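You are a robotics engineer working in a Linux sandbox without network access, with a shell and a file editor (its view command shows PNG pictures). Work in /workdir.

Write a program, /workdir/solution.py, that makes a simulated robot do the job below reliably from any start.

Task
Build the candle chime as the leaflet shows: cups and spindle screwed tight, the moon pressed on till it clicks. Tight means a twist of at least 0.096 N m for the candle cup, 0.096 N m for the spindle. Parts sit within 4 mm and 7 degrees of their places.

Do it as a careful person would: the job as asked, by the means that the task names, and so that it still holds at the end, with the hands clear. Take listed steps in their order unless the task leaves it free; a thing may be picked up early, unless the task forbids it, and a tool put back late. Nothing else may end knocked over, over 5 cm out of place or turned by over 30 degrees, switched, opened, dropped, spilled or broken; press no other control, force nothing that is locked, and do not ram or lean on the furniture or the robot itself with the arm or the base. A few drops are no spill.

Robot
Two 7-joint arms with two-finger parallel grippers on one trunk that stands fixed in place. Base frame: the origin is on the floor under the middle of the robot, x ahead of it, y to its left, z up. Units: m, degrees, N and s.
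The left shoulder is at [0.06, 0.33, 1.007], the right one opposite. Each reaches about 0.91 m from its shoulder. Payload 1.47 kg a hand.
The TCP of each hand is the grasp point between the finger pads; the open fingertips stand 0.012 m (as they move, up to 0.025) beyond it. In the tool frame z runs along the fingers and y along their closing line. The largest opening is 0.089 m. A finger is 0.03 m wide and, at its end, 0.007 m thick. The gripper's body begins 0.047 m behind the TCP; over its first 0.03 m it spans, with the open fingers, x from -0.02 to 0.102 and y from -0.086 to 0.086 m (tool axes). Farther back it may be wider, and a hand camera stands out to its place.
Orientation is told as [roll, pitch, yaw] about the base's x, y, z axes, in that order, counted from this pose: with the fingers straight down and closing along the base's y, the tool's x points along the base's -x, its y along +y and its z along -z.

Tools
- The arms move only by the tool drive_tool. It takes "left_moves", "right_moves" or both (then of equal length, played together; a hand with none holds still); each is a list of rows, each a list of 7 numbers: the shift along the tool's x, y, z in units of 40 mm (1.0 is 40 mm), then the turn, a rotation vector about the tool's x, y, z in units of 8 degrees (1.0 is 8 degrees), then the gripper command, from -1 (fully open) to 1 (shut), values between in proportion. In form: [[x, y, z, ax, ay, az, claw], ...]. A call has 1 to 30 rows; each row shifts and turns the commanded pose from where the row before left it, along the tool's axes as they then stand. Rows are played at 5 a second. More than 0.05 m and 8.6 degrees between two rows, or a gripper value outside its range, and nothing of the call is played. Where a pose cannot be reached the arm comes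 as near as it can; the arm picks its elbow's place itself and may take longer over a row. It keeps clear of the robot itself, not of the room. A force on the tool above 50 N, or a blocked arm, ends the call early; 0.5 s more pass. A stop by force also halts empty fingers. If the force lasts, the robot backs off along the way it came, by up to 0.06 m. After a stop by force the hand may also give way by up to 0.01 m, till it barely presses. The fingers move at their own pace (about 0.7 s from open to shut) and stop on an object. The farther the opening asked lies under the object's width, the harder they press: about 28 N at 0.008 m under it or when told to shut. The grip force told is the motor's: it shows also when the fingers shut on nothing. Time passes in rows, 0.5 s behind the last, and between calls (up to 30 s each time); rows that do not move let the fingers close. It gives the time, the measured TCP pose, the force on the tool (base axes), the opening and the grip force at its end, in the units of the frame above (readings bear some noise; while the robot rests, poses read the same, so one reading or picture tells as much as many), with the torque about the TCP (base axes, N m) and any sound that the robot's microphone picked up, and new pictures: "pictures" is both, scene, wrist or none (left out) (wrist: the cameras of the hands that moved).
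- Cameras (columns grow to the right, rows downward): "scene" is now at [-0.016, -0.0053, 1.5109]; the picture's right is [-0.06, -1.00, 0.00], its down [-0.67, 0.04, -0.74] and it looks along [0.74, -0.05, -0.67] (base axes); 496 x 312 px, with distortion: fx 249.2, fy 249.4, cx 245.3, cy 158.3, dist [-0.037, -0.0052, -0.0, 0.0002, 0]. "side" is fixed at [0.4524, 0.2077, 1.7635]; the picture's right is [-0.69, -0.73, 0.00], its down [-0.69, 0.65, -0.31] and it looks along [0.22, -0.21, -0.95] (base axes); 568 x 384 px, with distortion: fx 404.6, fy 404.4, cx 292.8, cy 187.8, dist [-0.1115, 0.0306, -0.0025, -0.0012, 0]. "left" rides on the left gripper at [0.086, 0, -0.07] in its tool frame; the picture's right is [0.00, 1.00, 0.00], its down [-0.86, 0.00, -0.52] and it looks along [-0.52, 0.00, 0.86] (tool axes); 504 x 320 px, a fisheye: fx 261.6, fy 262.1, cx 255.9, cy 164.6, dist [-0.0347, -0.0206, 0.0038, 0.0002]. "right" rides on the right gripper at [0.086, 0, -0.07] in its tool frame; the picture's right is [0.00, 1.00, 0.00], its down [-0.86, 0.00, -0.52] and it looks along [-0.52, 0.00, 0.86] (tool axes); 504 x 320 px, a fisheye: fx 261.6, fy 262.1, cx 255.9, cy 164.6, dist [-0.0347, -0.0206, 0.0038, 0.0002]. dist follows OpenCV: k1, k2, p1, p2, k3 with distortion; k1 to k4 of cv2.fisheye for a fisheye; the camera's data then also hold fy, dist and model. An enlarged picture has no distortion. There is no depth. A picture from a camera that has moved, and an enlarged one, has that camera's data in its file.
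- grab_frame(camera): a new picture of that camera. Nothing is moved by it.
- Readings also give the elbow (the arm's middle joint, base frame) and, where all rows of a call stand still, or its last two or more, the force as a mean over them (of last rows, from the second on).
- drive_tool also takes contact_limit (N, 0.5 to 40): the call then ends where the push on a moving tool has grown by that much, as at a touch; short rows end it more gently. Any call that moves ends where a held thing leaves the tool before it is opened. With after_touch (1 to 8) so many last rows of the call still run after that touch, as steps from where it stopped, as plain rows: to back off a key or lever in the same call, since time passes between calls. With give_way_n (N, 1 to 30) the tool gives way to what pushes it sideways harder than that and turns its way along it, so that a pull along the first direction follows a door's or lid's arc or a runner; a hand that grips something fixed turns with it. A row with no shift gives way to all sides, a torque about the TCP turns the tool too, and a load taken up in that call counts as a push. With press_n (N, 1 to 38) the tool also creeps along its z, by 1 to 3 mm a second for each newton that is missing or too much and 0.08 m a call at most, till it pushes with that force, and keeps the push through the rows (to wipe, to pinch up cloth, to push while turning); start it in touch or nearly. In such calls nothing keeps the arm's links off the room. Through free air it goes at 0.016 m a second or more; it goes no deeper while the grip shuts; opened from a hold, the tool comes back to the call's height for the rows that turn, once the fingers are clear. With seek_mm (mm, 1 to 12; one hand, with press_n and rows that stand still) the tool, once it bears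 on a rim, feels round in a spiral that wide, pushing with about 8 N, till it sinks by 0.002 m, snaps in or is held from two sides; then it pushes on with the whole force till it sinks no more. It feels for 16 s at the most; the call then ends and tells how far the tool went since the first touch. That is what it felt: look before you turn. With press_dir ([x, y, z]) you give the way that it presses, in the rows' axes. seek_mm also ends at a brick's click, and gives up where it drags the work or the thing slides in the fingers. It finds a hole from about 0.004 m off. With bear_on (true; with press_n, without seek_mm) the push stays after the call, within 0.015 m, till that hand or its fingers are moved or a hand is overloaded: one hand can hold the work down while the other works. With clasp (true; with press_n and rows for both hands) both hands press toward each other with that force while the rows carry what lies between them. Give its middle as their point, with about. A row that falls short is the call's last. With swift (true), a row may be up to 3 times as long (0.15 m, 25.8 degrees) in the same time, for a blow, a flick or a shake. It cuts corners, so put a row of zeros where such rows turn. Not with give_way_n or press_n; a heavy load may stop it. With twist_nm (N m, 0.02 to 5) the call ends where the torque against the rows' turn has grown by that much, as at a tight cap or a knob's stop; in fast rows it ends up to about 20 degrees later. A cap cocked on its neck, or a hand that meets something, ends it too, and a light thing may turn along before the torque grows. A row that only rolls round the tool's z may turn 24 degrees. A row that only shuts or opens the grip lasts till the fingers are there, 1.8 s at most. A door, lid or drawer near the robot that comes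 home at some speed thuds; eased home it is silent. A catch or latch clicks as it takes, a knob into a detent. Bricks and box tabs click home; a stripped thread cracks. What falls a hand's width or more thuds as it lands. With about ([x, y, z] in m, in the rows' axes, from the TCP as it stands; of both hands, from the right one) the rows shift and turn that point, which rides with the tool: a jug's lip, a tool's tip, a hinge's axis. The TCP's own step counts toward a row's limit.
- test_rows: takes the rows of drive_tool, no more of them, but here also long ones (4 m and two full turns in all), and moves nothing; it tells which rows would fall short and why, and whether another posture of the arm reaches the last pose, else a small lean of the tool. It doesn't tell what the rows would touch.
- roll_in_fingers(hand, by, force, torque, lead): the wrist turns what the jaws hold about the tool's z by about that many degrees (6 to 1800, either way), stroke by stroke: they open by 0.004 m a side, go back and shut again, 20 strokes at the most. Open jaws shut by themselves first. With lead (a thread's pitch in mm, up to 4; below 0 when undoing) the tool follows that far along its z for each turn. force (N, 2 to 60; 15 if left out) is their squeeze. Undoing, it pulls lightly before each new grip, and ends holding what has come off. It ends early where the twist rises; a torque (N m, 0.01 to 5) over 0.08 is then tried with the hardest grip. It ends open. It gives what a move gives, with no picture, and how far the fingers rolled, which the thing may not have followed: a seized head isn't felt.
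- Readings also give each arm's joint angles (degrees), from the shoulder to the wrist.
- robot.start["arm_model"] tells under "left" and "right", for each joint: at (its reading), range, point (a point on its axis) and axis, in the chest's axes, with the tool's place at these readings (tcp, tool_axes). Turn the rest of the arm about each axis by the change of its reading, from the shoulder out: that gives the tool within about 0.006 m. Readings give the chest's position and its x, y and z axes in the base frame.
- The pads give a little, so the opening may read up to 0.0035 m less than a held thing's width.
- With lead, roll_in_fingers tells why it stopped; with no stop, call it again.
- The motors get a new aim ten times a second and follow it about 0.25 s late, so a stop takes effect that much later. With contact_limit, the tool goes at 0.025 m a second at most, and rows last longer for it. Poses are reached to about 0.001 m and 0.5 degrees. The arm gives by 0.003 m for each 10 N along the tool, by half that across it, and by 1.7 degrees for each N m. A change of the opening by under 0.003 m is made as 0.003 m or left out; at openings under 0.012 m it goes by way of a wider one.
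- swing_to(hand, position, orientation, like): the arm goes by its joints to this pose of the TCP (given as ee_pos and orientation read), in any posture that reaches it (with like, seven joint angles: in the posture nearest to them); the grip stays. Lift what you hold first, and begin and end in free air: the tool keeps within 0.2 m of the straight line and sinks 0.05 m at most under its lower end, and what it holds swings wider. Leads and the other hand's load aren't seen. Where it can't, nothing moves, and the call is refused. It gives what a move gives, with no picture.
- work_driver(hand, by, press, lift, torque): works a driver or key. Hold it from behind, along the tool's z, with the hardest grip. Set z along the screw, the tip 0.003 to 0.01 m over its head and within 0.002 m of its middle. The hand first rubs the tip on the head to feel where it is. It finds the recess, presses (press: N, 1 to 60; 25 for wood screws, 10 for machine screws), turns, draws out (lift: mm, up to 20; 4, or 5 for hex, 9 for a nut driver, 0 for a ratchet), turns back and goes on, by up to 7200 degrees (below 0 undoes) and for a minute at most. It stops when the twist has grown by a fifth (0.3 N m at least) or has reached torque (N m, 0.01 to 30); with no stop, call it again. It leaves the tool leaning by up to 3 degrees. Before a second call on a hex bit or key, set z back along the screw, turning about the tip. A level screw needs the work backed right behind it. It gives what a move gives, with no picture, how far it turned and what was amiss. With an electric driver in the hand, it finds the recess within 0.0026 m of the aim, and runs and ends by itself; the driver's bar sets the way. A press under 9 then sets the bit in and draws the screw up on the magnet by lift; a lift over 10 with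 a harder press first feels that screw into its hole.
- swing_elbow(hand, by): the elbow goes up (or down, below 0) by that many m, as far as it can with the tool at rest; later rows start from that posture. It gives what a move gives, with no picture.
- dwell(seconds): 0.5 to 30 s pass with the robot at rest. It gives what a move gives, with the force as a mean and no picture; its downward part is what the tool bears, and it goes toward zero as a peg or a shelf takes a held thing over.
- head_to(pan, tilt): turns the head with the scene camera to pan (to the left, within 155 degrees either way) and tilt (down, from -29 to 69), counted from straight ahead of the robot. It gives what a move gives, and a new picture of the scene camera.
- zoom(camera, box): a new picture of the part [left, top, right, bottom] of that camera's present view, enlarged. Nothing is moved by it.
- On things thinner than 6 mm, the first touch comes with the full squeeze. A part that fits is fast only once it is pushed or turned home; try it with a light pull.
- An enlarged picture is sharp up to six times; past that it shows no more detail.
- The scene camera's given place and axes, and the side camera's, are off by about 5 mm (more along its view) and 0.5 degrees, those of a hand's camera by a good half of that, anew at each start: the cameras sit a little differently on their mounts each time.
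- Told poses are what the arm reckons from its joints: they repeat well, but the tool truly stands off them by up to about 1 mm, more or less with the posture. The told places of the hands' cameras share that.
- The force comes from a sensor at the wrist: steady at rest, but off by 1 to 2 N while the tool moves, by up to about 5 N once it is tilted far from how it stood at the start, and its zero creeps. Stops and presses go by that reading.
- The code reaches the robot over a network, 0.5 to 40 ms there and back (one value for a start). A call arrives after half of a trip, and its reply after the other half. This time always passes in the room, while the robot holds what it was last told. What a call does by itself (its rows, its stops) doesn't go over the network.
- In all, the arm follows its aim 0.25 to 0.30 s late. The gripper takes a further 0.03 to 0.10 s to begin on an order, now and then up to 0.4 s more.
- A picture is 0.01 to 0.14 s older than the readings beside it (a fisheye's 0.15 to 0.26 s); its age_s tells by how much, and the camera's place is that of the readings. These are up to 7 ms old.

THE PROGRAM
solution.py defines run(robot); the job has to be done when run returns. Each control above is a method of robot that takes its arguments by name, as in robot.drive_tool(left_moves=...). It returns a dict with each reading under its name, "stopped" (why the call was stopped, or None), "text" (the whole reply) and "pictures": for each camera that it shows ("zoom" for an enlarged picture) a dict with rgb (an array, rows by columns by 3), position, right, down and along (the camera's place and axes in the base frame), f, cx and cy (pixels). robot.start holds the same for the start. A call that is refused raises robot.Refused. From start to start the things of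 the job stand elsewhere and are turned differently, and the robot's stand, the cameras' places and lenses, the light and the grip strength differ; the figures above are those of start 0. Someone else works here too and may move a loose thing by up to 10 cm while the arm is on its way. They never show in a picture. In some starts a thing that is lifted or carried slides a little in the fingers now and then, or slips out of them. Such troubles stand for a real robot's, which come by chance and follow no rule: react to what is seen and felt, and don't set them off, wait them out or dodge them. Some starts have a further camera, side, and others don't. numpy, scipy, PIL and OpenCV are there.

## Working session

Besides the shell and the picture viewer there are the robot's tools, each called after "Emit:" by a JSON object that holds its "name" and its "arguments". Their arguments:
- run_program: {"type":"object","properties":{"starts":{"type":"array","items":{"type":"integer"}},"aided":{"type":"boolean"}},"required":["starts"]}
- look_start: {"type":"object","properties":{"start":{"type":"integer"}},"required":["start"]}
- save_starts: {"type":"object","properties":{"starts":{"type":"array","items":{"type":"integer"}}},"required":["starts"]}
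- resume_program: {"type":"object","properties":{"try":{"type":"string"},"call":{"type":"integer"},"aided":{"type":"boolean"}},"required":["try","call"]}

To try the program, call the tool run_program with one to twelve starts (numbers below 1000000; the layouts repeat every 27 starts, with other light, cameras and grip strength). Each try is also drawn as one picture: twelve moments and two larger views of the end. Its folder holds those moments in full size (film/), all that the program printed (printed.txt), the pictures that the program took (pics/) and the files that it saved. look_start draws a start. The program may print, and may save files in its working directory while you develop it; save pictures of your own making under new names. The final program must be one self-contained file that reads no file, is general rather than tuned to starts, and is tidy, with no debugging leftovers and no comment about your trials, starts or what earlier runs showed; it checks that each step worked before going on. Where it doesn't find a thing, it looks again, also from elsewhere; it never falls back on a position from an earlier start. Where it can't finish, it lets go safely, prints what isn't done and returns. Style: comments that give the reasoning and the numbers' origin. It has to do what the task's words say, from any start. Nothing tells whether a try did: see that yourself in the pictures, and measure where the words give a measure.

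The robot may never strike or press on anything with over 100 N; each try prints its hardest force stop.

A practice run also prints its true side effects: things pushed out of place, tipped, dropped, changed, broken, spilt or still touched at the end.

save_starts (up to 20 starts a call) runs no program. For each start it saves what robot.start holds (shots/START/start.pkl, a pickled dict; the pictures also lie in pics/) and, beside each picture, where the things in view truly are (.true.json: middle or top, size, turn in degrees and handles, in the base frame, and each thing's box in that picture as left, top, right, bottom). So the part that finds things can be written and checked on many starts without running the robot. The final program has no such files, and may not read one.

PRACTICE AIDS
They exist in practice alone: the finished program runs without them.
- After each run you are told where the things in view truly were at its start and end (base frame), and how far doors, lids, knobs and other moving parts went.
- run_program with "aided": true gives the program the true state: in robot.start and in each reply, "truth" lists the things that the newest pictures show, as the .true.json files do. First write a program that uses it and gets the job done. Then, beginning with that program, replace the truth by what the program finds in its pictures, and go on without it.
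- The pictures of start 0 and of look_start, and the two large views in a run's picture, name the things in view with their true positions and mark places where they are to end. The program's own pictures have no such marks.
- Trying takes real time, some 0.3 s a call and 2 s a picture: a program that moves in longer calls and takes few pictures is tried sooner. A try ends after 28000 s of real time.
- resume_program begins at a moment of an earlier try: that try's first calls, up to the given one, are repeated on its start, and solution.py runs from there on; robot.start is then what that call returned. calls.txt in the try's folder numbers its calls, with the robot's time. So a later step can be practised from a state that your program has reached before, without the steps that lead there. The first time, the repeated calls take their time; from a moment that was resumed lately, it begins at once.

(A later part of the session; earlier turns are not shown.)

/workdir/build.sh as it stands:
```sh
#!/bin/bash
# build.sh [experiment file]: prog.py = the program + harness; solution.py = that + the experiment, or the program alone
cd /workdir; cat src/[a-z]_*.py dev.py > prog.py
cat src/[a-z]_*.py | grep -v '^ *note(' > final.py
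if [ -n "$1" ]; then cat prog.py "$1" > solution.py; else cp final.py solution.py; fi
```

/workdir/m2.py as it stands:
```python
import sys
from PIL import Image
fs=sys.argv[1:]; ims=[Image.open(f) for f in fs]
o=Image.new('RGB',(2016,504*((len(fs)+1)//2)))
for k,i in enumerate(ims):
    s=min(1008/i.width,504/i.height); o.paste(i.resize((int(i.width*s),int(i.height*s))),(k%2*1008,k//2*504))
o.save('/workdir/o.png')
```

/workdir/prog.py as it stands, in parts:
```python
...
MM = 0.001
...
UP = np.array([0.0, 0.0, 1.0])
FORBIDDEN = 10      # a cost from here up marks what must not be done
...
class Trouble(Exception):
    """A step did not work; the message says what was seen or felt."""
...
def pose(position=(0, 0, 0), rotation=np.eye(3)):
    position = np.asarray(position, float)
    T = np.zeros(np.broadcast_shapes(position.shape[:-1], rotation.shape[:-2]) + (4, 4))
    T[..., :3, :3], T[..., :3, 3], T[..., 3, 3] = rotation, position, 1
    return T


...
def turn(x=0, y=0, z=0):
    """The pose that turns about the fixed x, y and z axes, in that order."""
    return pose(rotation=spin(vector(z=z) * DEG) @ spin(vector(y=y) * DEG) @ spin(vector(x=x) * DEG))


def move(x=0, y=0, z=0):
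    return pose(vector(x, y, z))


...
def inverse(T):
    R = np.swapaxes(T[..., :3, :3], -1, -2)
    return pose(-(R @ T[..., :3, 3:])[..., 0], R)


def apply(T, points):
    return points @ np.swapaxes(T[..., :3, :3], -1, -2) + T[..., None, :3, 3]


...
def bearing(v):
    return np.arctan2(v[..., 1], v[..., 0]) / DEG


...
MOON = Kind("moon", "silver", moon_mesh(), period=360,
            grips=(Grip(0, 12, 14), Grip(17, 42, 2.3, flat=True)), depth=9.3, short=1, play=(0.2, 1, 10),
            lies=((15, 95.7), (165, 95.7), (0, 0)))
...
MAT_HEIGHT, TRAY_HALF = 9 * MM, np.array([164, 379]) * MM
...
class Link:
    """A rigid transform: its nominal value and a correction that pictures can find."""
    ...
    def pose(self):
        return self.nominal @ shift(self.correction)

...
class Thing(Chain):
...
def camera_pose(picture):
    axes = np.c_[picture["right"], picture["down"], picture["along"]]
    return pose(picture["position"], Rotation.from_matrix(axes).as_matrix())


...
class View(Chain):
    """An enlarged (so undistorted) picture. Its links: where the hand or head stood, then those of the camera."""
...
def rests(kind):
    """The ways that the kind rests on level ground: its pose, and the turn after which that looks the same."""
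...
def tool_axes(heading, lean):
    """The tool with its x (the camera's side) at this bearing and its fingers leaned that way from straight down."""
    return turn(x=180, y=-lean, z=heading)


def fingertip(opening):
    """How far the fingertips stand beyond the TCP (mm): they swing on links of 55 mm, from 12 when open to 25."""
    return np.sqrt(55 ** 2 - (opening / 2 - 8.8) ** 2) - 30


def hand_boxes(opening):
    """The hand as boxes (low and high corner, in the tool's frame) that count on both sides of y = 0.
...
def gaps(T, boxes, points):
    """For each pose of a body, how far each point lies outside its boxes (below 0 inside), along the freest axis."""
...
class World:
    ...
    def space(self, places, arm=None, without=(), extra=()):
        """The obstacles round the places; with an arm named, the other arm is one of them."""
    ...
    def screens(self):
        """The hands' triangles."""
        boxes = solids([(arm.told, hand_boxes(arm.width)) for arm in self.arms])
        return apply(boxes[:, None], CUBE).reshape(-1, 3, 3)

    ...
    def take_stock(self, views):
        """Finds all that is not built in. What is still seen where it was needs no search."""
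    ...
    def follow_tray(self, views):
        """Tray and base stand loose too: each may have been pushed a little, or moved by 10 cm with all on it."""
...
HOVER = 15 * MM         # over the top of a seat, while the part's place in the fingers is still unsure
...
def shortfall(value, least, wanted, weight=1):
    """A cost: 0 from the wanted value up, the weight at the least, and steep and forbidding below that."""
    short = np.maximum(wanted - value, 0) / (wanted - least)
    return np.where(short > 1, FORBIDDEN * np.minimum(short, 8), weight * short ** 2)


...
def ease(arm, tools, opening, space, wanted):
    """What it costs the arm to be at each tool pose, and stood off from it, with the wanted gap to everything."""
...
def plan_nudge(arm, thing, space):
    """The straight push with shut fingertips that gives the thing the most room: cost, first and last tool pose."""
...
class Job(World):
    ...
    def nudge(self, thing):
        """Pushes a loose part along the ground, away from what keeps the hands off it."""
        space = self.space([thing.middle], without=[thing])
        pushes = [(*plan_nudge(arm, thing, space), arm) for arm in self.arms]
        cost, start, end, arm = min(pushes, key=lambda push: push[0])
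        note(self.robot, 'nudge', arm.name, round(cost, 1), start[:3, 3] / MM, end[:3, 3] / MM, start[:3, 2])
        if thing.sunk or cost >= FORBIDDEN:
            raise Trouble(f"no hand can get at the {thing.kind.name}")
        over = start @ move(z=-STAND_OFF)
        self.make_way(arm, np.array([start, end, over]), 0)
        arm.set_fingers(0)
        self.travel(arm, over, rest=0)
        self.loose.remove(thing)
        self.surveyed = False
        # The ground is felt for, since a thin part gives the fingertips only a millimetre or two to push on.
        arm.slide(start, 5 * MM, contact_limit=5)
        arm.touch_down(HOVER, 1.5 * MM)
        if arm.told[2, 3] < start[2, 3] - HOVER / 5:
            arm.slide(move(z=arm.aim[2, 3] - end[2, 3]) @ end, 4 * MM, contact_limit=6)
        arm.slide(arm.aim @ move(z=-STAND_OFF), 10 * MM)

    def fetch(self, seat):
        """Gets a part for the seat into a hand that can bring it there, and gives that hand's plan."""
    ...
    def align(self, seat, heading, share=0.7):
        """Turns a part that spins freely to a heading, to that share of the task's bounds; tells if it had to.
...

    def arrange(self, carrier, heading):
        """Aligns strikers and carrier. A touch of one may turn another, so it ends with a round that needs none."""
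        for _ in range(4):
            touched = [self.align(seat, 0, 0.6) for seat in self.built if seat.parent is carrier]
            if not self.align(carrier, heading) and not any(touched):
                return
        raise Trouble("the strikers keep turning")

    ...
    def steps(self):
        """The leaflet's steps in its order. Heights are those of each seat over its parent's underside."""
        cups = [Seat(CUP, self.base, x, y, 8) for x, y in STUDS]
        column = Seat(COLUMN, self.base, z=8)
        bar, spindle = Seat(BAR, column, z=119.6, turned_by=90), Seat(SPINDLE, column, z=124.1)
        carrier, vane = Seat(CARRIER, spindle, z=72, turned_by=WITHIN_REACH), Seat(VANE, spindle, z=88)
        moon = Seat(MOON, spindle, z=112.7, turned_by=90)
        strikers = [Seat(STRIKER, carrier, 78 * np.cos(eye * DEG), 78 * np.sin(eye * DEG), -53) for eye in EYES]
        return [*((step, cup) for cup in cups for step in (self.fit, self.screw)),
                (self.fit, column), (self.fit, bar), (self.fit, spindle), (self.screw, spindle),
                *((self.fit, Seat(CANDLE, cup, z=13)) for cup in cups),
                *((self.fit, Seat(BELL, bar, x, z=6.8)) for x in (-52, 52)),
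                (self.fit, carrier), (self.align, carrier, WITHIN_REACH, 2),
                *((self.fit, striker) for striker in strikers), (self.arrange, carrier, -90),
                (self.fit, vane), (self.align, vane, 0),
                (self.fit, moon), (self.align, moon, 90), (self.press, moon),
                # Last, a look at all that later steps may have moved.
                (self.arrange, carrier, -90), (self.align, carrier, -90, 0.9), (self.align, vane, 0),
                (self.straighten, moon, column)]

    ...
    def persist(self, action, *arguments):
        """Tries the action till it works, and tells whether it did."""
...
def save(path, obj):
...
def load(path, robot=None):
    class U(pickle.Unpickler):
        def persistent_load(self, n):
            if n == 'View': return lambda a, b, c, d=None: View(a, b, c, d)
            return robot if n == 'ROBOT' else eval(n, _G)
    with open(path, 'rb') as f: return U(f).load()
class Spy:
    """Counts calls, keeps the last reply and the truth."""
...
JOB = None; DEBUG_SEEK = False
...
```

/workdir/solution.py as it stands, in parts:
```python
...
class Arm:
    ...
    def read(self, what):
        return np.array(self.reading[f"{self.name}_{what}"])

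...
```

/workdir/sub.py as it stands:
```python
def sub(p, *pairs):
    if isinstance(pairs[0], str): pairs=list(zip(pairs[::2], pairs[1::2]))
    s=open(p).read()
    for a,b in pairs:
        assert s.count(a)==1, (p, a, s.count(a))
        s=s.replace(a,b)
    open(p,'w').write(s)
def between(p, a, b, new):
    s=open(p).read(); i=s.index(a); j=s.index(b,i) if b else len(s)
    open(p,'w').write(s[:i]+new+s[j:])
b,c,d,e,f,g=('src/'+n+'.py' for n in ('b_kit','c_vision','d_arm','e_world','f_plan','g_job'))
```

View /workdir/o.png

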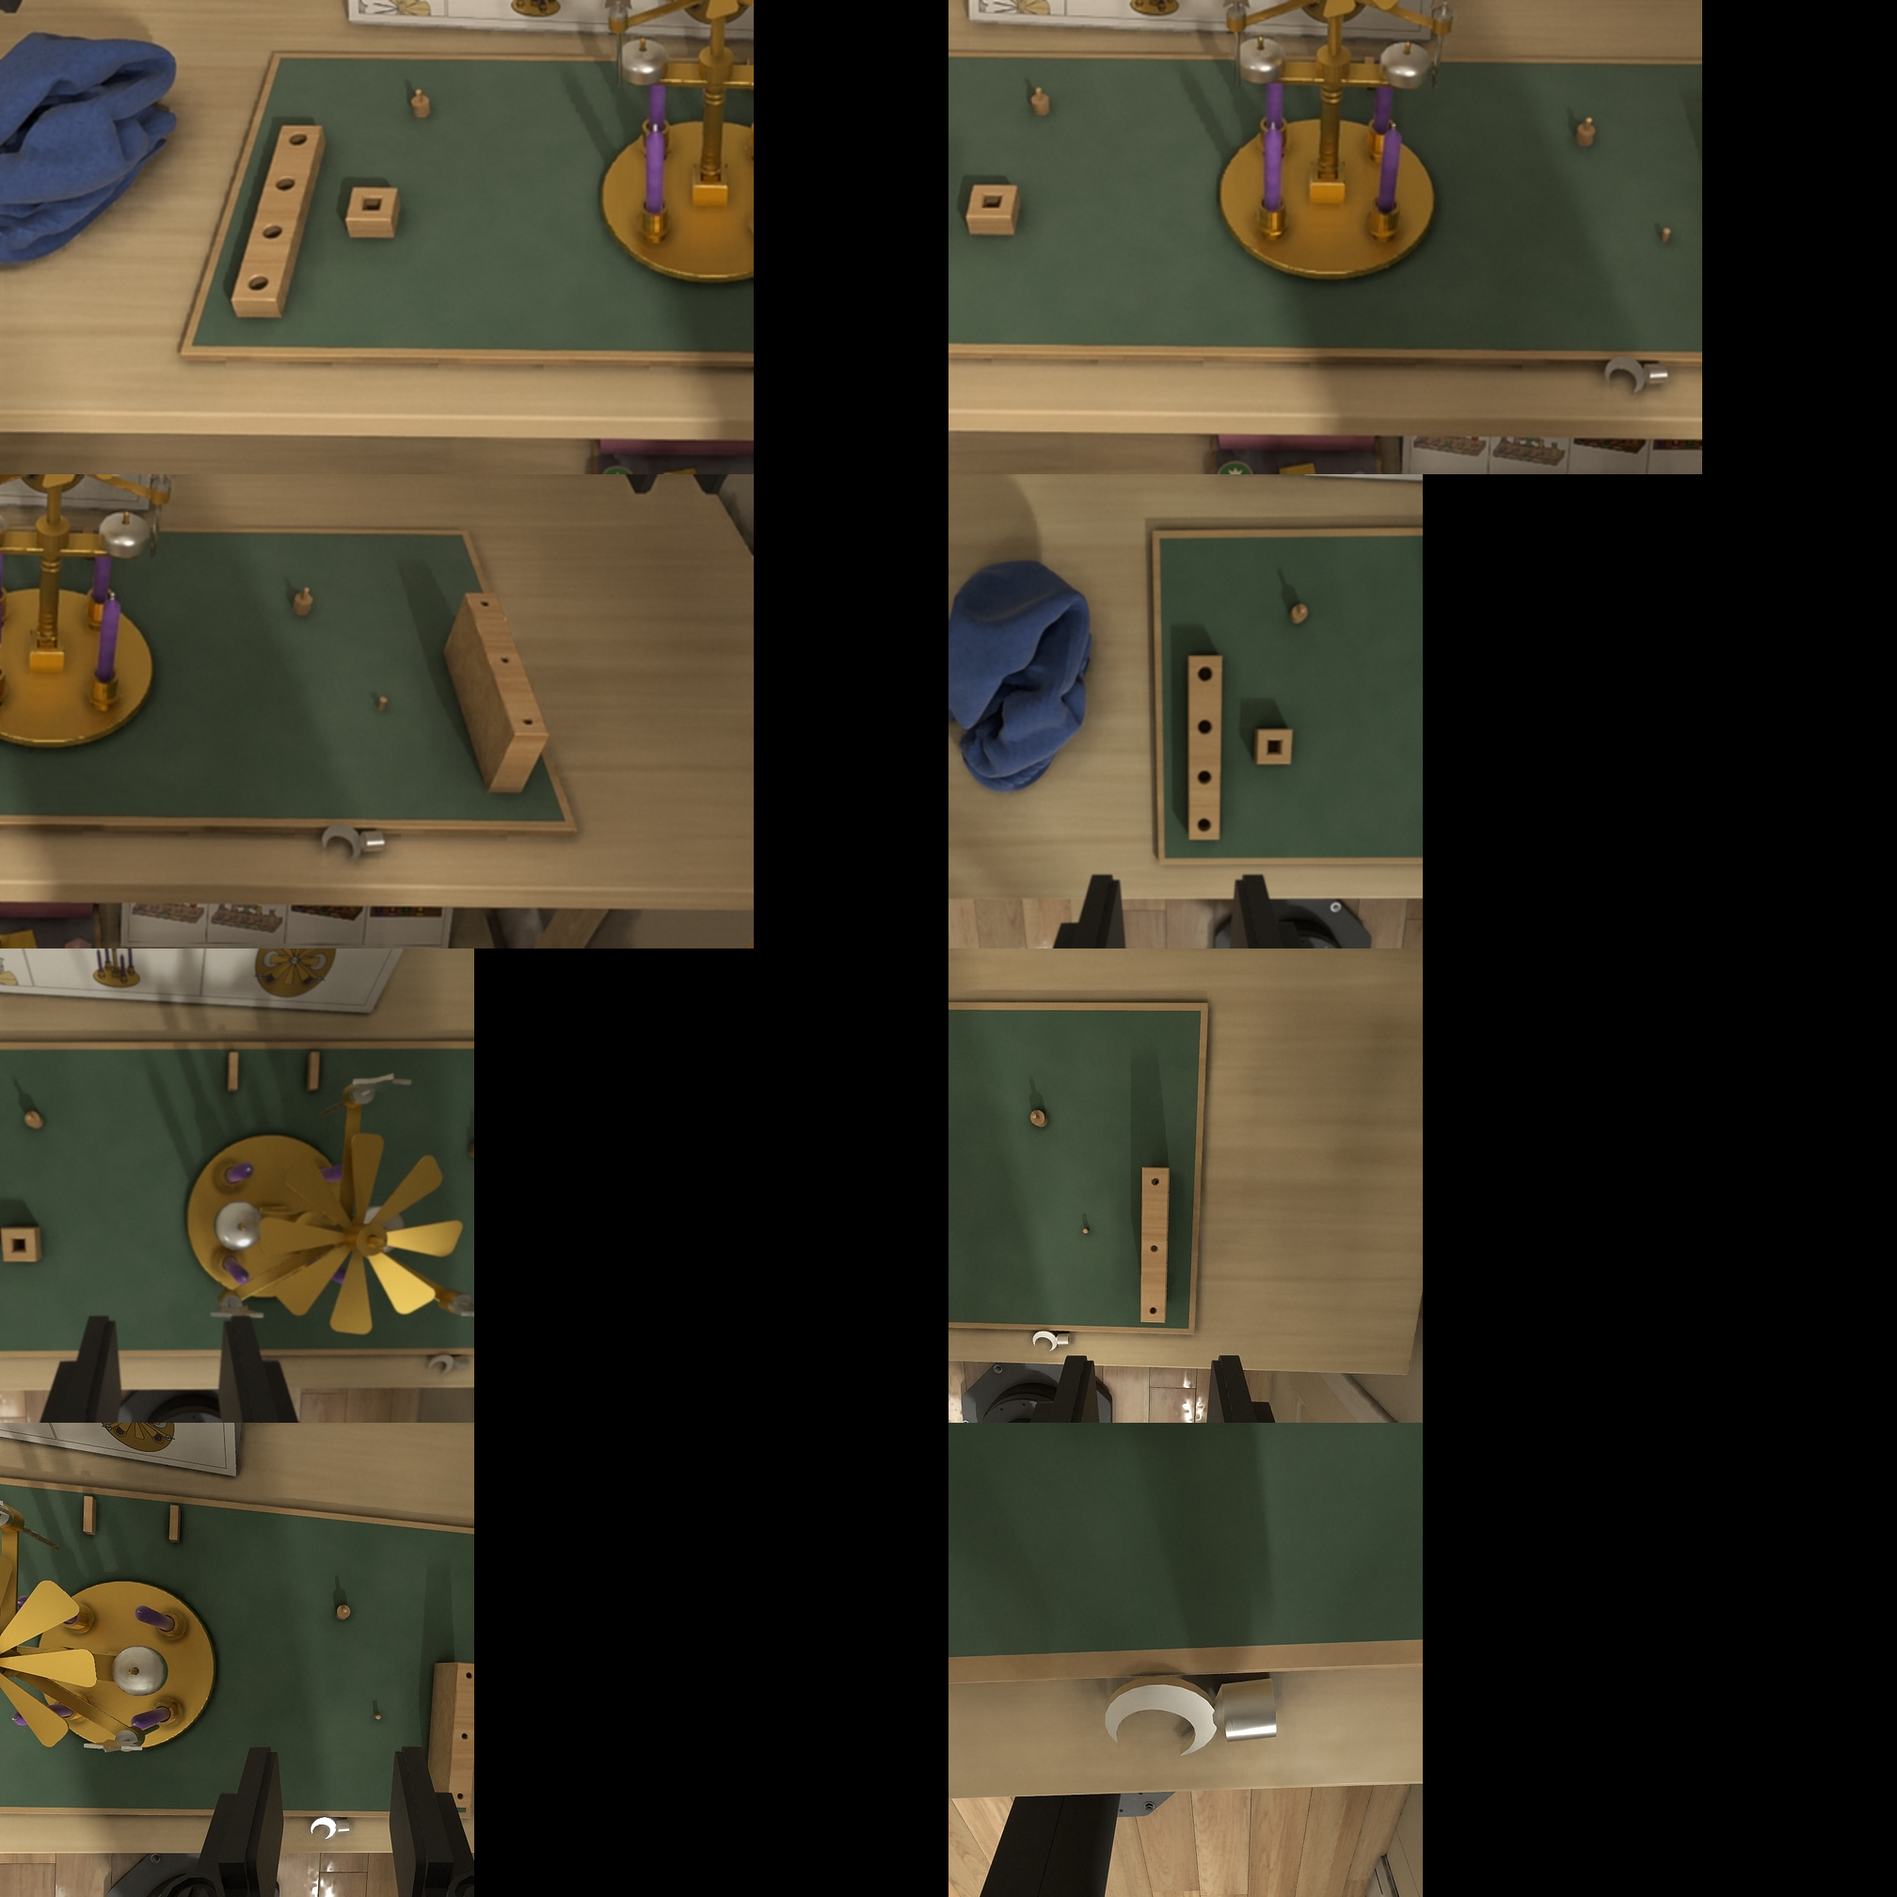

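```bash
cd /workdir; python - <<'E'
from sub import *
open(f if '/' in str(f) else f, 'a').write('''

def plan_sweep(arm, thing, space, tray):
    """The like for a thing at the tray's side: a push from over the tray, till a finger fits between the two."""
    skin = apply(inverse(tray.pose), thing.skin)
    top = skin[skin[:, 2] > skin[:, 2].max() - 2 * MM].mean(0)
    side = (abs(top[:2]) - TRAY_HALF).argmax()
    out, beyond = np.eye(3)[side] * np.sign(top[side]), abs(top[side]) - TRAY_HALF[side]
    edge = (top - beyond * out) * (1, 1, 0) + (HOVER / 2 + fingertip(0) * MM) * UP
    # The shut fingertips are 15 mm thick: their front goes from 3 mm inside the edge to 15 mm outside.
    axes = tool_axes(bearing(out) + np.array([-90, 90]), 0)
    starts, ends = (tray.pose @ pose(edge + (front - 7.5) * MM * out) @ axes for front in (-3, 15))
    costs = np.maximum(*(ease(arm, tools, 0, space, 6 * MM) for tools in (starts, ends)))
    costs += shortfall(gaps(move(z=-HOVER / 2) @ starts, hand_boxes(0), thing.skin).min(1), MM, 2 * MM)
    costs += FORBIDDEN * (top[2] < 2 * MM or not 0 < beyond < 0.025)
    return costs.min(), starts[costs.argmin()], ends[costs.argmin()]
''')
sub(g, '''        pushes = [(*plan_nudge(arm, thing, space), arm) for arm in self.arms]
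''', '''        pushes = [(*plan_nudge(arm, thing, space), arm) for arm in self.arms]
        if min(push[0] for push in pushes) >= FORBIDDEN:
            pushes = [(*plan_sweep(arm, thing, space, self.tray), arm) for arm in self.arms]
''', 'def arrange(self, carrier, heading):', 'def arrange(self, carrier, heading, share=0.6):',
 'self.align(seat, 0, 0.6)', 'self.align(seat, 0, share)',
 '''                # Last, a look at all that later steps may have moved.
                (self.arrange, carrier, -90), (self.align''', '''                # Last, a look at all that later steps may have moved; the wheel now leaves little room for touches.
                (self.arrange, carrier, -90, 0.85), (self.align''')
E
cat > exp_moon.py <<'E'
def run(robot):
    global JOB
    robot = Spy(robot); JOB = job = Job(robot); w = _time.time(); job.persist(job.prepare)
    seat = next(s[1] for s in job.steps() if s[1].kind is MOON)
    Job.hand_over = lambda *a: None
    old = Job.nudge
    def nudge(self, thing):
        print('before', (inverse(self.tray.pose) @ thing.pose)[:3, 2:].T.round(4).tolist(), round(_time.time() - w)); save('moon%d.pk' % robot.n, (self, thing, seat))
        if _time.time() - w > 330: raise Trouble('time')
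        old(self, thing)
    Job.nudge = nudge
    try:
        job.fetch(seat); print('fetched', [(a.name, a.width, bool(a.load)) for a in job.arms])
    except Trouble as t: print('trouble', t)
    print('wall', round(_time.time() - w))
E
./build.sh exp_moon.py; cat > u16.py <<'E'
from prog import *
import prog
job, i, goal = load('carry/032_start60_c10_x.pk'); job.robot = None; prog.JOB = job; job.arms[i].load = None
T = job.tray.pose @ move(-0.164 - 0.0135, -0.22, -0.009) @ turn(z=187) @ list(rests(MOON))[1][0]
th = Thing(MOON, [Link(T)]); sp = job.space([th.middle])
for arm in job.arms:
    c, s, e = plan_sweep(arm, th, sp, job.tray); print(arm.name, c, (inverse(job.tray.pose) @ s)[:3, 3] / MM, (inverse(job.tray.pose) @ e)[:3, 3] / MM, s[:3, 0], FORBIDDEN)
E
python u16.py; tail -20 src/f_plan.py | head -6
```

```text
left 64.47506434615951 [-153.5  -233.99   31.79] [-171.5  -233.99   31.79] [0. 1. 0.] 10
right 0.4610976117760287 [-153.5  -233.99   31.79] [-171.5  -233.99   31.79] [0. 1. 0.] 10
    rows, value = search(cost, (-180, 0.01, 0.03, -180, -20, -30), (180, 0.02 + thing.mesh.radius, 0.1, 180, 45, 30),
                         first=3000, rounds=12)
    start, _, push = decode(rows[None])
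    return value, start[0], pose(push[0]) @ start[0]
```

Emit:
{"name": "run_program", "arguments": {"starts": [45,18]}}

```text
start 45: the program ran to its end; ended at 209 s after 79 calls; force stops 0; side effects: chime moon is still touched; picture: runs/040_start45/film.png
truly, at the start (base frame, m): chime candle middle [0.587, 0.29, 0.798], turned -90.0 degrees; chime candle middle [0.637, 0.29, 0.798], turned -90.0 degrees; chime candle middle [0.687, 0.29, 0.798], turned -90.0 degrees; chime candle middle [0.737, 0.29, 0.798], turned -90.0 degrees; chime column middle [0.667, 0.22, 0.819], turned -90.0 degrees; bell bar middle [0.837, -0.04, 0.776], turned -90.0 degrees; dome bell middle [0.619, 0.117, 0.757], turned -163.0 degrees; dome bell middle [0.605, -0.206, 0.757], turned -177.0 degrees; star carrier middle [0.782, -0.255, 0.769], turned -90.0 degrees; star striker middle [0.582, -0.375, 0.8], turned -105.0 degrees; star striker middle [0.642, -0.375, 0.8], turned -85.0 degrees; star striker middle [0.702, -0.375, 0.8], turned -65.0 degrees; vane wheel middle [0.792, 0.2, 0.771], turned -90.0 degrees; candle cup middle [0.499, 0.18, 0.753], turned -87.0 degrees; candle cup middle [0.734, 0.096, 0.764], turned 143.0 degrees; candle cup middle [0.742, -0.378, 0.764], turned 89.0 degrees
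truly, at the end (base frame, m): chime candle middle [0.587, 0.29, 0.798], turned -90.0 degrees; chime candle middle [0.637, 0.29, 0.798], turned -90.0 degrees; chime candle middle [0.687, 0.29, 0.798], turned -90.0 degrees; chime candle middle [0.737, 0.29, 0.798], turned -90.0 degrees; chime column middle [0.667, 0.22, 0.819], turned -90.0 degrees; bell bar middle [0.837, -0.04, 0.776], turned -90.0 degrees; dome bell middle [0.619, 0.117, 0.757], turned -163.0 degrees; dome bell middle [0.605, -0.206, 0.757], turned -177.0 degrees; star carrier middle [0.782, -0.255, 0.769], turned -90.0 degrees; star striker middle [0.582, -0.375, 0.8], turned -105.0 degrees; star striker middle [0.642, -0.375, 0.8], turned -85.0 degrees; star striker middle [0.702, -0.375, 0.8], turned -65.0 degrees; vane wheel middle [0.792, 0.2, 0.771], turned -90.0 degrees; candle cup middle [0.499, 0.18, 0.753], turned -87.0 degrees; candle cup middle [0.734, 0.096, 0.764], turned 143.0 degrees; candle cup middle [0.742, -0.378, 0.764], turned 89.0 degrees
before [[-0.0524, 0.9986, -0.0014], [-0.174, -0.2356, -0.0024]] 177
fetched [('left', np.float64(13.6), True), ('right', np.float64(0.0), False)]
wall 300

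start 18: the program ran to its end; ended at 209 s after 68 calls; force stops 0; side effects: none; picture: runs/040_start18/film.png
truly, at the start (base frame, m): chime candle middle [0.587, 0.29, 0.798], turned -90.0 degrees; chime candle middle [0.637, 0.29, 0.798], turned -90.0 degrees; chime candle middle [0.687, 0.29, 0.798], turned -90.0 degrees; chime candle middle [0.737, 0.29, 0.798], turned -90.0 degrees; chime column middle [0.667, 0.22, 0.819], turned -90.0 degrees; bell bar middle [0.837, -0.04, 0.776], turned -90.0 degrees; dome bell middle [0.619, 0.117, 0.757], turned -163.0 degrees; dome bell middle [0.605, -0.206, 0.757], turned -177.0 degrees; star carrier middle [0.782, -0.255, 0.769], turned -90.0 degrees; star striker middle [0.582, -0.375, 0.8], turned -105.0 degrees; star striker middle [0.642, -0.375, 0.8], turned -85.0 degrees; star striker middle [0.702, -0.375, 0.8], turned -65.0 degrees; vane wheel middle [0.792, 0.2, 0.771], turned -90.0 degrees; candle cup middle [0.499, 0.18, 0.753], turned -87.0 degrees; candle cup middle [0.734, 0.096, 0.764], turned 143.0 degrees; candle cup middle [0.742, -0.378, 0.764], turned 89.0 degrees
truly, at the end (base frame, m): chime candle middle [0.587, 0.29, 0.798], turned -90.0 degrees; chime candle middle [0.637, 0.29, 0.798], turned -90.0 degrees; chime candle middle [0.687, 0.29, 0.798], turned -90.0 degrees; chime candle middle [0.737, 0.29, 0.798], turned -90.0 degrees; chime column middle [0.667, 0.22, 0.819], turned -90.0 degrees; bell bar middle [0.837, -0.04, 0.776], turned -90.0 degrees; dome bell middle [0.619, 0.117, 0.757], turned -163.0 degrees; dome bell middle [0.605, -0.206, 0.757], turned -177.0 degrees; star carrier middle [0.782, -0.255, 0.769], turned -90.0 degrees; star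 striker middle [0.582, -0.375, 0.8], turned -105.0 degrees; star striker middle [0.642, -0.375, 0.8], turned -85.0 degrees; star striker middle [0.702, -0.375, 0.8], turned -65.0 degrees; vane wheel middle [0.792, 0.2, 0.771], turned -90.0 degrees; candle cup middle [0.499, 0.18, 0.753], turned -87.0 degrees; candle cup middle [0.734, 0.096, 0.764], turned 143.0 degrees; candle cup middle [0.742, -0.378, 0.764], turned 89.0 degrees
before [[-0.0843, 0.9964, 0.0044], [-0.1741, -0.2357, -0.0026]] 173
before [[-0.0888, 0.9903, -0.1068], [-0.1776, -0.2338, -0.0016]] 353
trouble time
wall 353
```

```bash
cd /workdir; for s in 45 18; do grep -A8 "## nudge" runs/040_start$s/log.txt | cut -c1-260; grep -E "## (plan|recog|refind)" runs/040_start$s/log.txt | cut -c1-170 | tail -22; done; python m2.py $(ls runs/040_start45/v*refind*.jpg | head -2) $(ls runs/040_start18/v*refind*.jpg | head -2)
```

```text
## nudge right 0.4 [ 547.86 -269.14  780.69] [ 529.86 -269.12  780.69] [ 0. -0. -1.]
44 t 126.1 r 1  p [0.4943, -0.2624, 0.8128] F [-0.14, 0.43, -0.19] T [-0.06, -0.03, 0.01] w 0.0 j [-2, 20, 11, 117, -2, 61, 4]  
45 t 128.9 r 11  p [0.5489, -0.2689, 0.8362] F [-0.3, -0.3, -0.1] T [0.04, -0.05, -0.01] w 0.0 j [-13, 16, 21, 122, -9, 44, -77]  
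46 t 131.9 r 12 {'contact_limit': 5} p [0.5477, -0.2697, 0.7805] F [-0.3, -0.3, -0.2] T [0.04, -0.04, -0.01] w 0.0 j [-15, 23, 22, 123, -14, 36, -73]  
47 t 134.3 r 15 {'contact_limit': 2} p [0.5474, -0.2693, 0.7734] F [-0.1, -0.4, -0.1] T [0.05, -0.03, -0.01] w 0.0 j [-14, 24, 22, 123, -15, 35, -72] stopped in row 9 (right hand): the force on the tool changed by as much as was asked; the commanded pose now l
48 t 135.2 r 2  p [0.5473, -0.2692, 0.7743] F [0.1, -0.4, -0.2] T [0.05, 0.01, -0.01] w 0.0 j [-15, 24, 22, 123, -14, 36, -72]  
49 t 136.8 r 5 {'contact_limit': 6} p [0.5301, -0.2697, 0.7752] F [-0.1, -0.4, -0.2] T [0.06, -0.02, -0.01] w 0.0 j [-15, 21, 22, 127, -14, 34, -73]  
50 t 138.6 r 6  p [0.5301, -0.269, 0.8302] F [-0.3, -0.1, -0.5] T [0.02, -0.05, -0.01] w 0.0 j [-17, 13, 25, 126, -8, 42, -76]  
51 t 140.2 l 1  p [0.5898, 0.3971, 1.0467] F [0.1, -0.2, -0.2] T [0.03, 0.0, 0.0] w 0.0887 j [-19, 11, 13, 90, -3, 79, -5]  
## recognise moon 104 [-0.05  1.   -0.  ] 35 [-0.08  1.    0.03]
## refind moon 0.81 [ 526.38 -254.71  746.48] tilt 90.1 yaw -177
## plan moon
## plan moon
## plan moon
## plan moon
## plan moon
## recognise moon 123 [-0.02  0.99 -0.15] 56 [-0.03  0.99 -0.13]
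## refind moon 0.88 [ 517.91 -253.33  744.71] tilt 98.5 yaw -177
## plan moon left w 14 cost 3.6 lean -75 head [ -88. -168.] centre [0.  0.  7.4] op 19
## refind moon 0.81 [ 518.44 -253.28  745.41] tilt 98.6 yaw -177
## nudge right 0.4 [ 549.56 -268.89  780.9 ] [ 531.56 -268.95  780.9 ] [-0. -0. -1.]
42 t 121.9 r 1  p [0.499, -0.2733, 0.8204] F [-0.07, -0.14, 0.35] T [-0.02, -0.01, 0.03] w 0.0 j [1, 25, 16, 110, -23, 73, 21]  
43 t 125.8 r 15  p [0.5489, -0.2697, 0.8357] F [0.1, 0.0, -0.2] T [-0.02, 0.02, 0.01] w 0.0 j [2, 15, 5, 122, -2, 43, 98]  
44 t 128.5 r 11 {'contact_limit': 5} p [0.5503, -0.2691, 0.7813] F [-0.3, 0.0, -0.2] T [0.0, -0.04, 0.01] w 0.0 j [3, 21, 4, 123, -3, 35, 99]  
45 t 130.9 r 15 {'contact_limit': 2} p [0.5505, -0.2685, 0.7737] F [-0.1, 0.0, 0.0] T [-0.01, -0.03, 0.0] w 0.0 j [3, 22, 4, 123, -3, 35, 99] stopped in row 10 (right hand): the force on the tool changed by as much as was asked; the commanded pose now lies on 
46 t 131.9 r 2  p [0.5506, -0.2686, 0.7748] F [-0.2, -0.1, 0.0] T [0.01, -0.04, -0.01] w 0.0 j [3, 22, 4, 123, -2, 35, 99]  
47 t 133.4 r 5 {'contact_limit': 6} p [0.5321, -0.2691, 0.7757] F [0.5, 0.1, 0.8] T [0.01, 0.02, 0.01] w 0.0 j [3, 20, 4, 127, -3, 34, 99]  
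48 t 135.2 r 6  p [0.5308, -0.2689, 0.8295] F [-0.2, 0.1, -0.2] T [-0.03, -0.02, 0.0] w 0.0 j [3, 12, 4, 126, -2, 42, 98]  
49 t 136.0 l 1  p [0.5896, 0.397, 1.0465] F [0.4, -0.4, -0.4] T [0.05, 0.06, 0.0] w 0.0887 j [-19, 11, 14, 90, -3, 79, -5]  
## recognise moon 96 [-0.09  1.    0.  ] 18 [-0.1   1.    0.02]
## refind moon 0.78 [ 527.26 -255.26  746.7 ] tilt 89.7 yaw -175
## plan moon
## plan moon
## plan moon
## plan moon
## plan moon
## recognise moon 52 [-0.07  0.99 -0.09] 64 [-0.09  0.99 -0.1 ]
## refind moon 0.63 [ 523.18 -253.65  745.12] tilt 94.9 yaw 177
## plan moon right w 2.3 cost 4.2 lean 58 head [ 97. -40.] centre [ 9.3  0.  20.8] op 13
## refind moon 0.63 [ 523.73 -253.61  745.27] tilt 96.1 yaw -176
## plan moon
## plan moon
## plan moon
## plan moon
## plan moon
```

View /workdir/o.png

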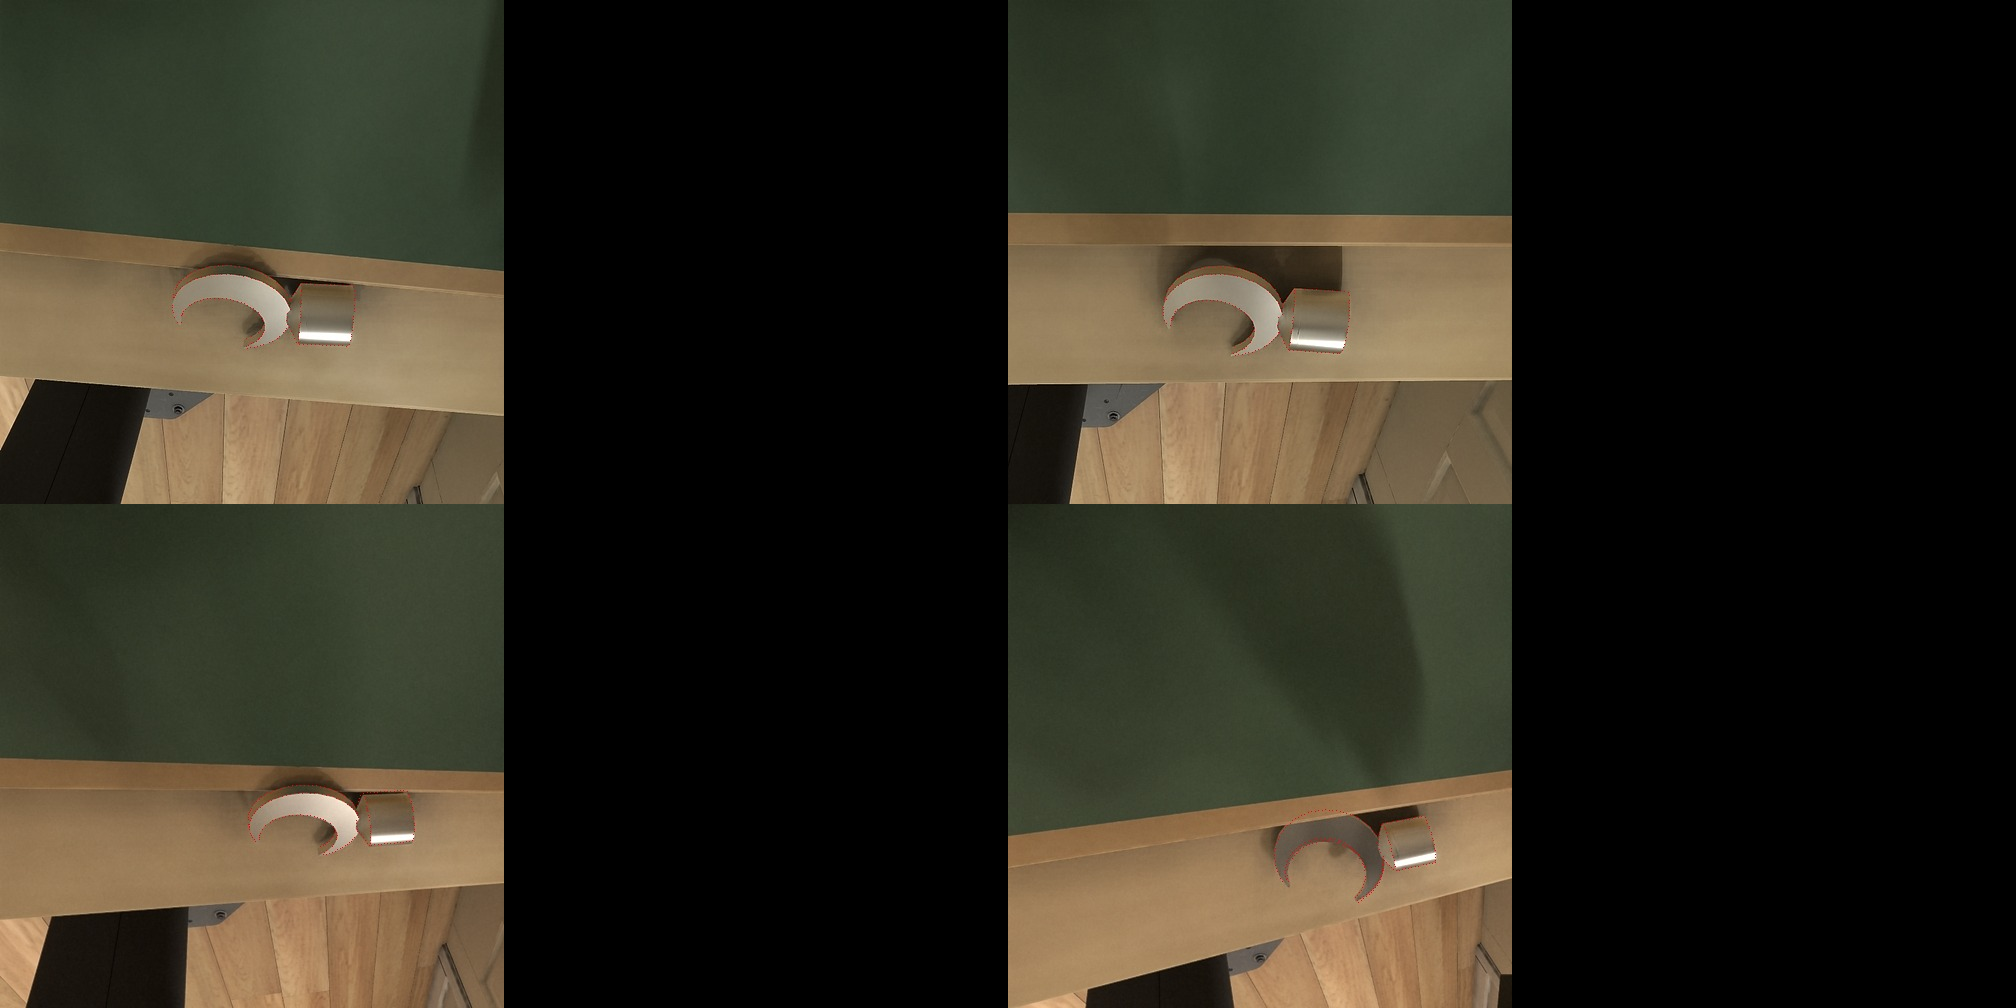

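```bash
cd /workdir; python - <<'E'
from sub import *
sub(f, 'their front goes from 3 mm inside the edge to 15 mm outside.', 'their front goes from 3 mm inside the edge to 16 mm outside.',
 'for front in (-3, 15))', 'for front in (-3, 16))',
 '''    costs += FORBIDDEN * (top[2] < 2 * MM or not 0 < beyond < 0.025)
''', '''    # It must stand out over the tray, and be so slim that it still lies well on a strip of table 30 mm wide.
    costs += FORBIDDEN * (not (2 * MM < top[2] < 6 * MM and 0 < beyond < 0.025))
''')
E
./build.sh; python lint.py; python u16.py; rm -rf src_v13; cp -r src src_v13; cp final.py final_v13.py
cat >> solution.py <<'E'


# Practice only: ends a try after 85 minutes of real time.
_whole_run = run


def run(robot):
    import time
    end = time.time() + 85 * 60

    class Late(BaseException):
        pass

    class Timed:
        def __getattr__(self, name):
            if time.time() > end:
                raise Late
            return getattr(robot, name)

    try:
        _whole_run(Timed())
    except Late:
        print("CUT OFF by the practice clock")
E
python -c "import solution"; uptime; free -m
```

```text
unused arg T wish
unused arg T wish
max line 120 2501
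left 64.47506434615951 [-153.5  -233.99   31.79] [-172.5  -233.99   31.79] [0. 1. 0.] 10
right 0.4686796264755997 [-153.5  -233.99   31.79] [-172.5  -233.99   31.79] [0. 1. 0.] 10
 02:07:58 up 21:50,  0 users,  load average: 0.34, 0.66, 0.78
               total        used        free      shared  buff/cache   available
Mem:            3984         444        3366          13         457        3540
Swap:              0           0           0
```

```bash
cd /workdir; cat > u17.py <<'E'
from prog import *
import prog, glob, json, resource, time
from PIL import Image
job, thing, seat = load(sorted(glob.glob('runs/040_start45/moon*.pk'))[0]); job.robot = None; prog.JOB = job
rss = lambda: resource.getrusage(resource.RUSAGE_SELF).ru_maxrss // 1024
fs = sorted(glob.glob('runs/039_start45/pics/*_zoom.png'), key=lambda p: int(p.split('/')[-1].split('_')[0]))[-8:-1]
views = []
for p in fs:
    j = json.load(open(p[:-4] + '.json')); j['rgb'] = np.array(Image.open(p).convert('RGB'))
    views.append(View(j, [Link(camera_pose(j))], job.screens(), job.head.palette))
print(rss()); t = time.time()
job.follow_tray(views); print(rss())
import signal
def stop(*a): print('peak', rss(), time.time() - t); raise SystemExit
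signal.signal(signal.SIGALRM, stop); signal.alarm(12)
job.stands, job.loose = [], []
job.take_stock(views); stop()
E
timeout 30 python u17.py 2>&1 | tail -4
```

```text
    ~~~~~~~~~~~~~~^^^^^^^
  File "/workdir/prog.py", line 1481, in take_stock
    raise Trouble(f"the {kind.name} is not to be seen")
prog.Trouble: the candle rack is not to be seen
```

```bash
cd /workdir; sed -i 's/^job.stands, job.loose = \[\], \[\]/job.loose = []/; s/^job.take_stock(views); stop()/try: job.take_stock(views)\nexcept Trouble as e: print(e)\nfor v in views:\n    v.paint\n    for b in range(1, 9): v.field(b)\nstop()/' u17.py; timeout 30 python u17.py 2>&1 | tail -4
```

```text
127
238
peak 360 14.135432958602905
```

```bash
cd /workdir; python - <<'E'
s = open('solution.py').read()
s = s.replace("    import time\n    end =", "    import ctypes\n    import time\n    trim = ctypes.CDLL(None).malloc_trim    # ten tries share 4 GB\n    end =").replace("                raise Late\n", "                raise Late\n            trim(0)\n")
open('solution.py', 'w').write(s)
E
python - <<'E'
import solution
class R: start = 5
solution._whole_run = lambda r: print(r.start)
solution.run(R())
E
tail -28 solution.py
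```

```text
5
        undone.append("take the hands clear")
    print("not done: " + ", ".join(undone) if undone else "the chime is built")


# Practice only: ends a try after 85 minutes of real time.
_whole_run = run


def run(robot):
    import ctypes
    import time
    trim = ctypes.CDLL(None).malloc_trim    # ten tries share 4 GB
    end = time.time() + 85 * 60

    class Late(BaseException):
        pass

    class Timed:
        def __getattr__(self, name):
            if time.time() > end:
                raise Late
            trim(0)
            return getattr(robot, name)

    try:
        _whole_run(Timed())
    except Late:
        print("CUT OFF by the practice clock")
```

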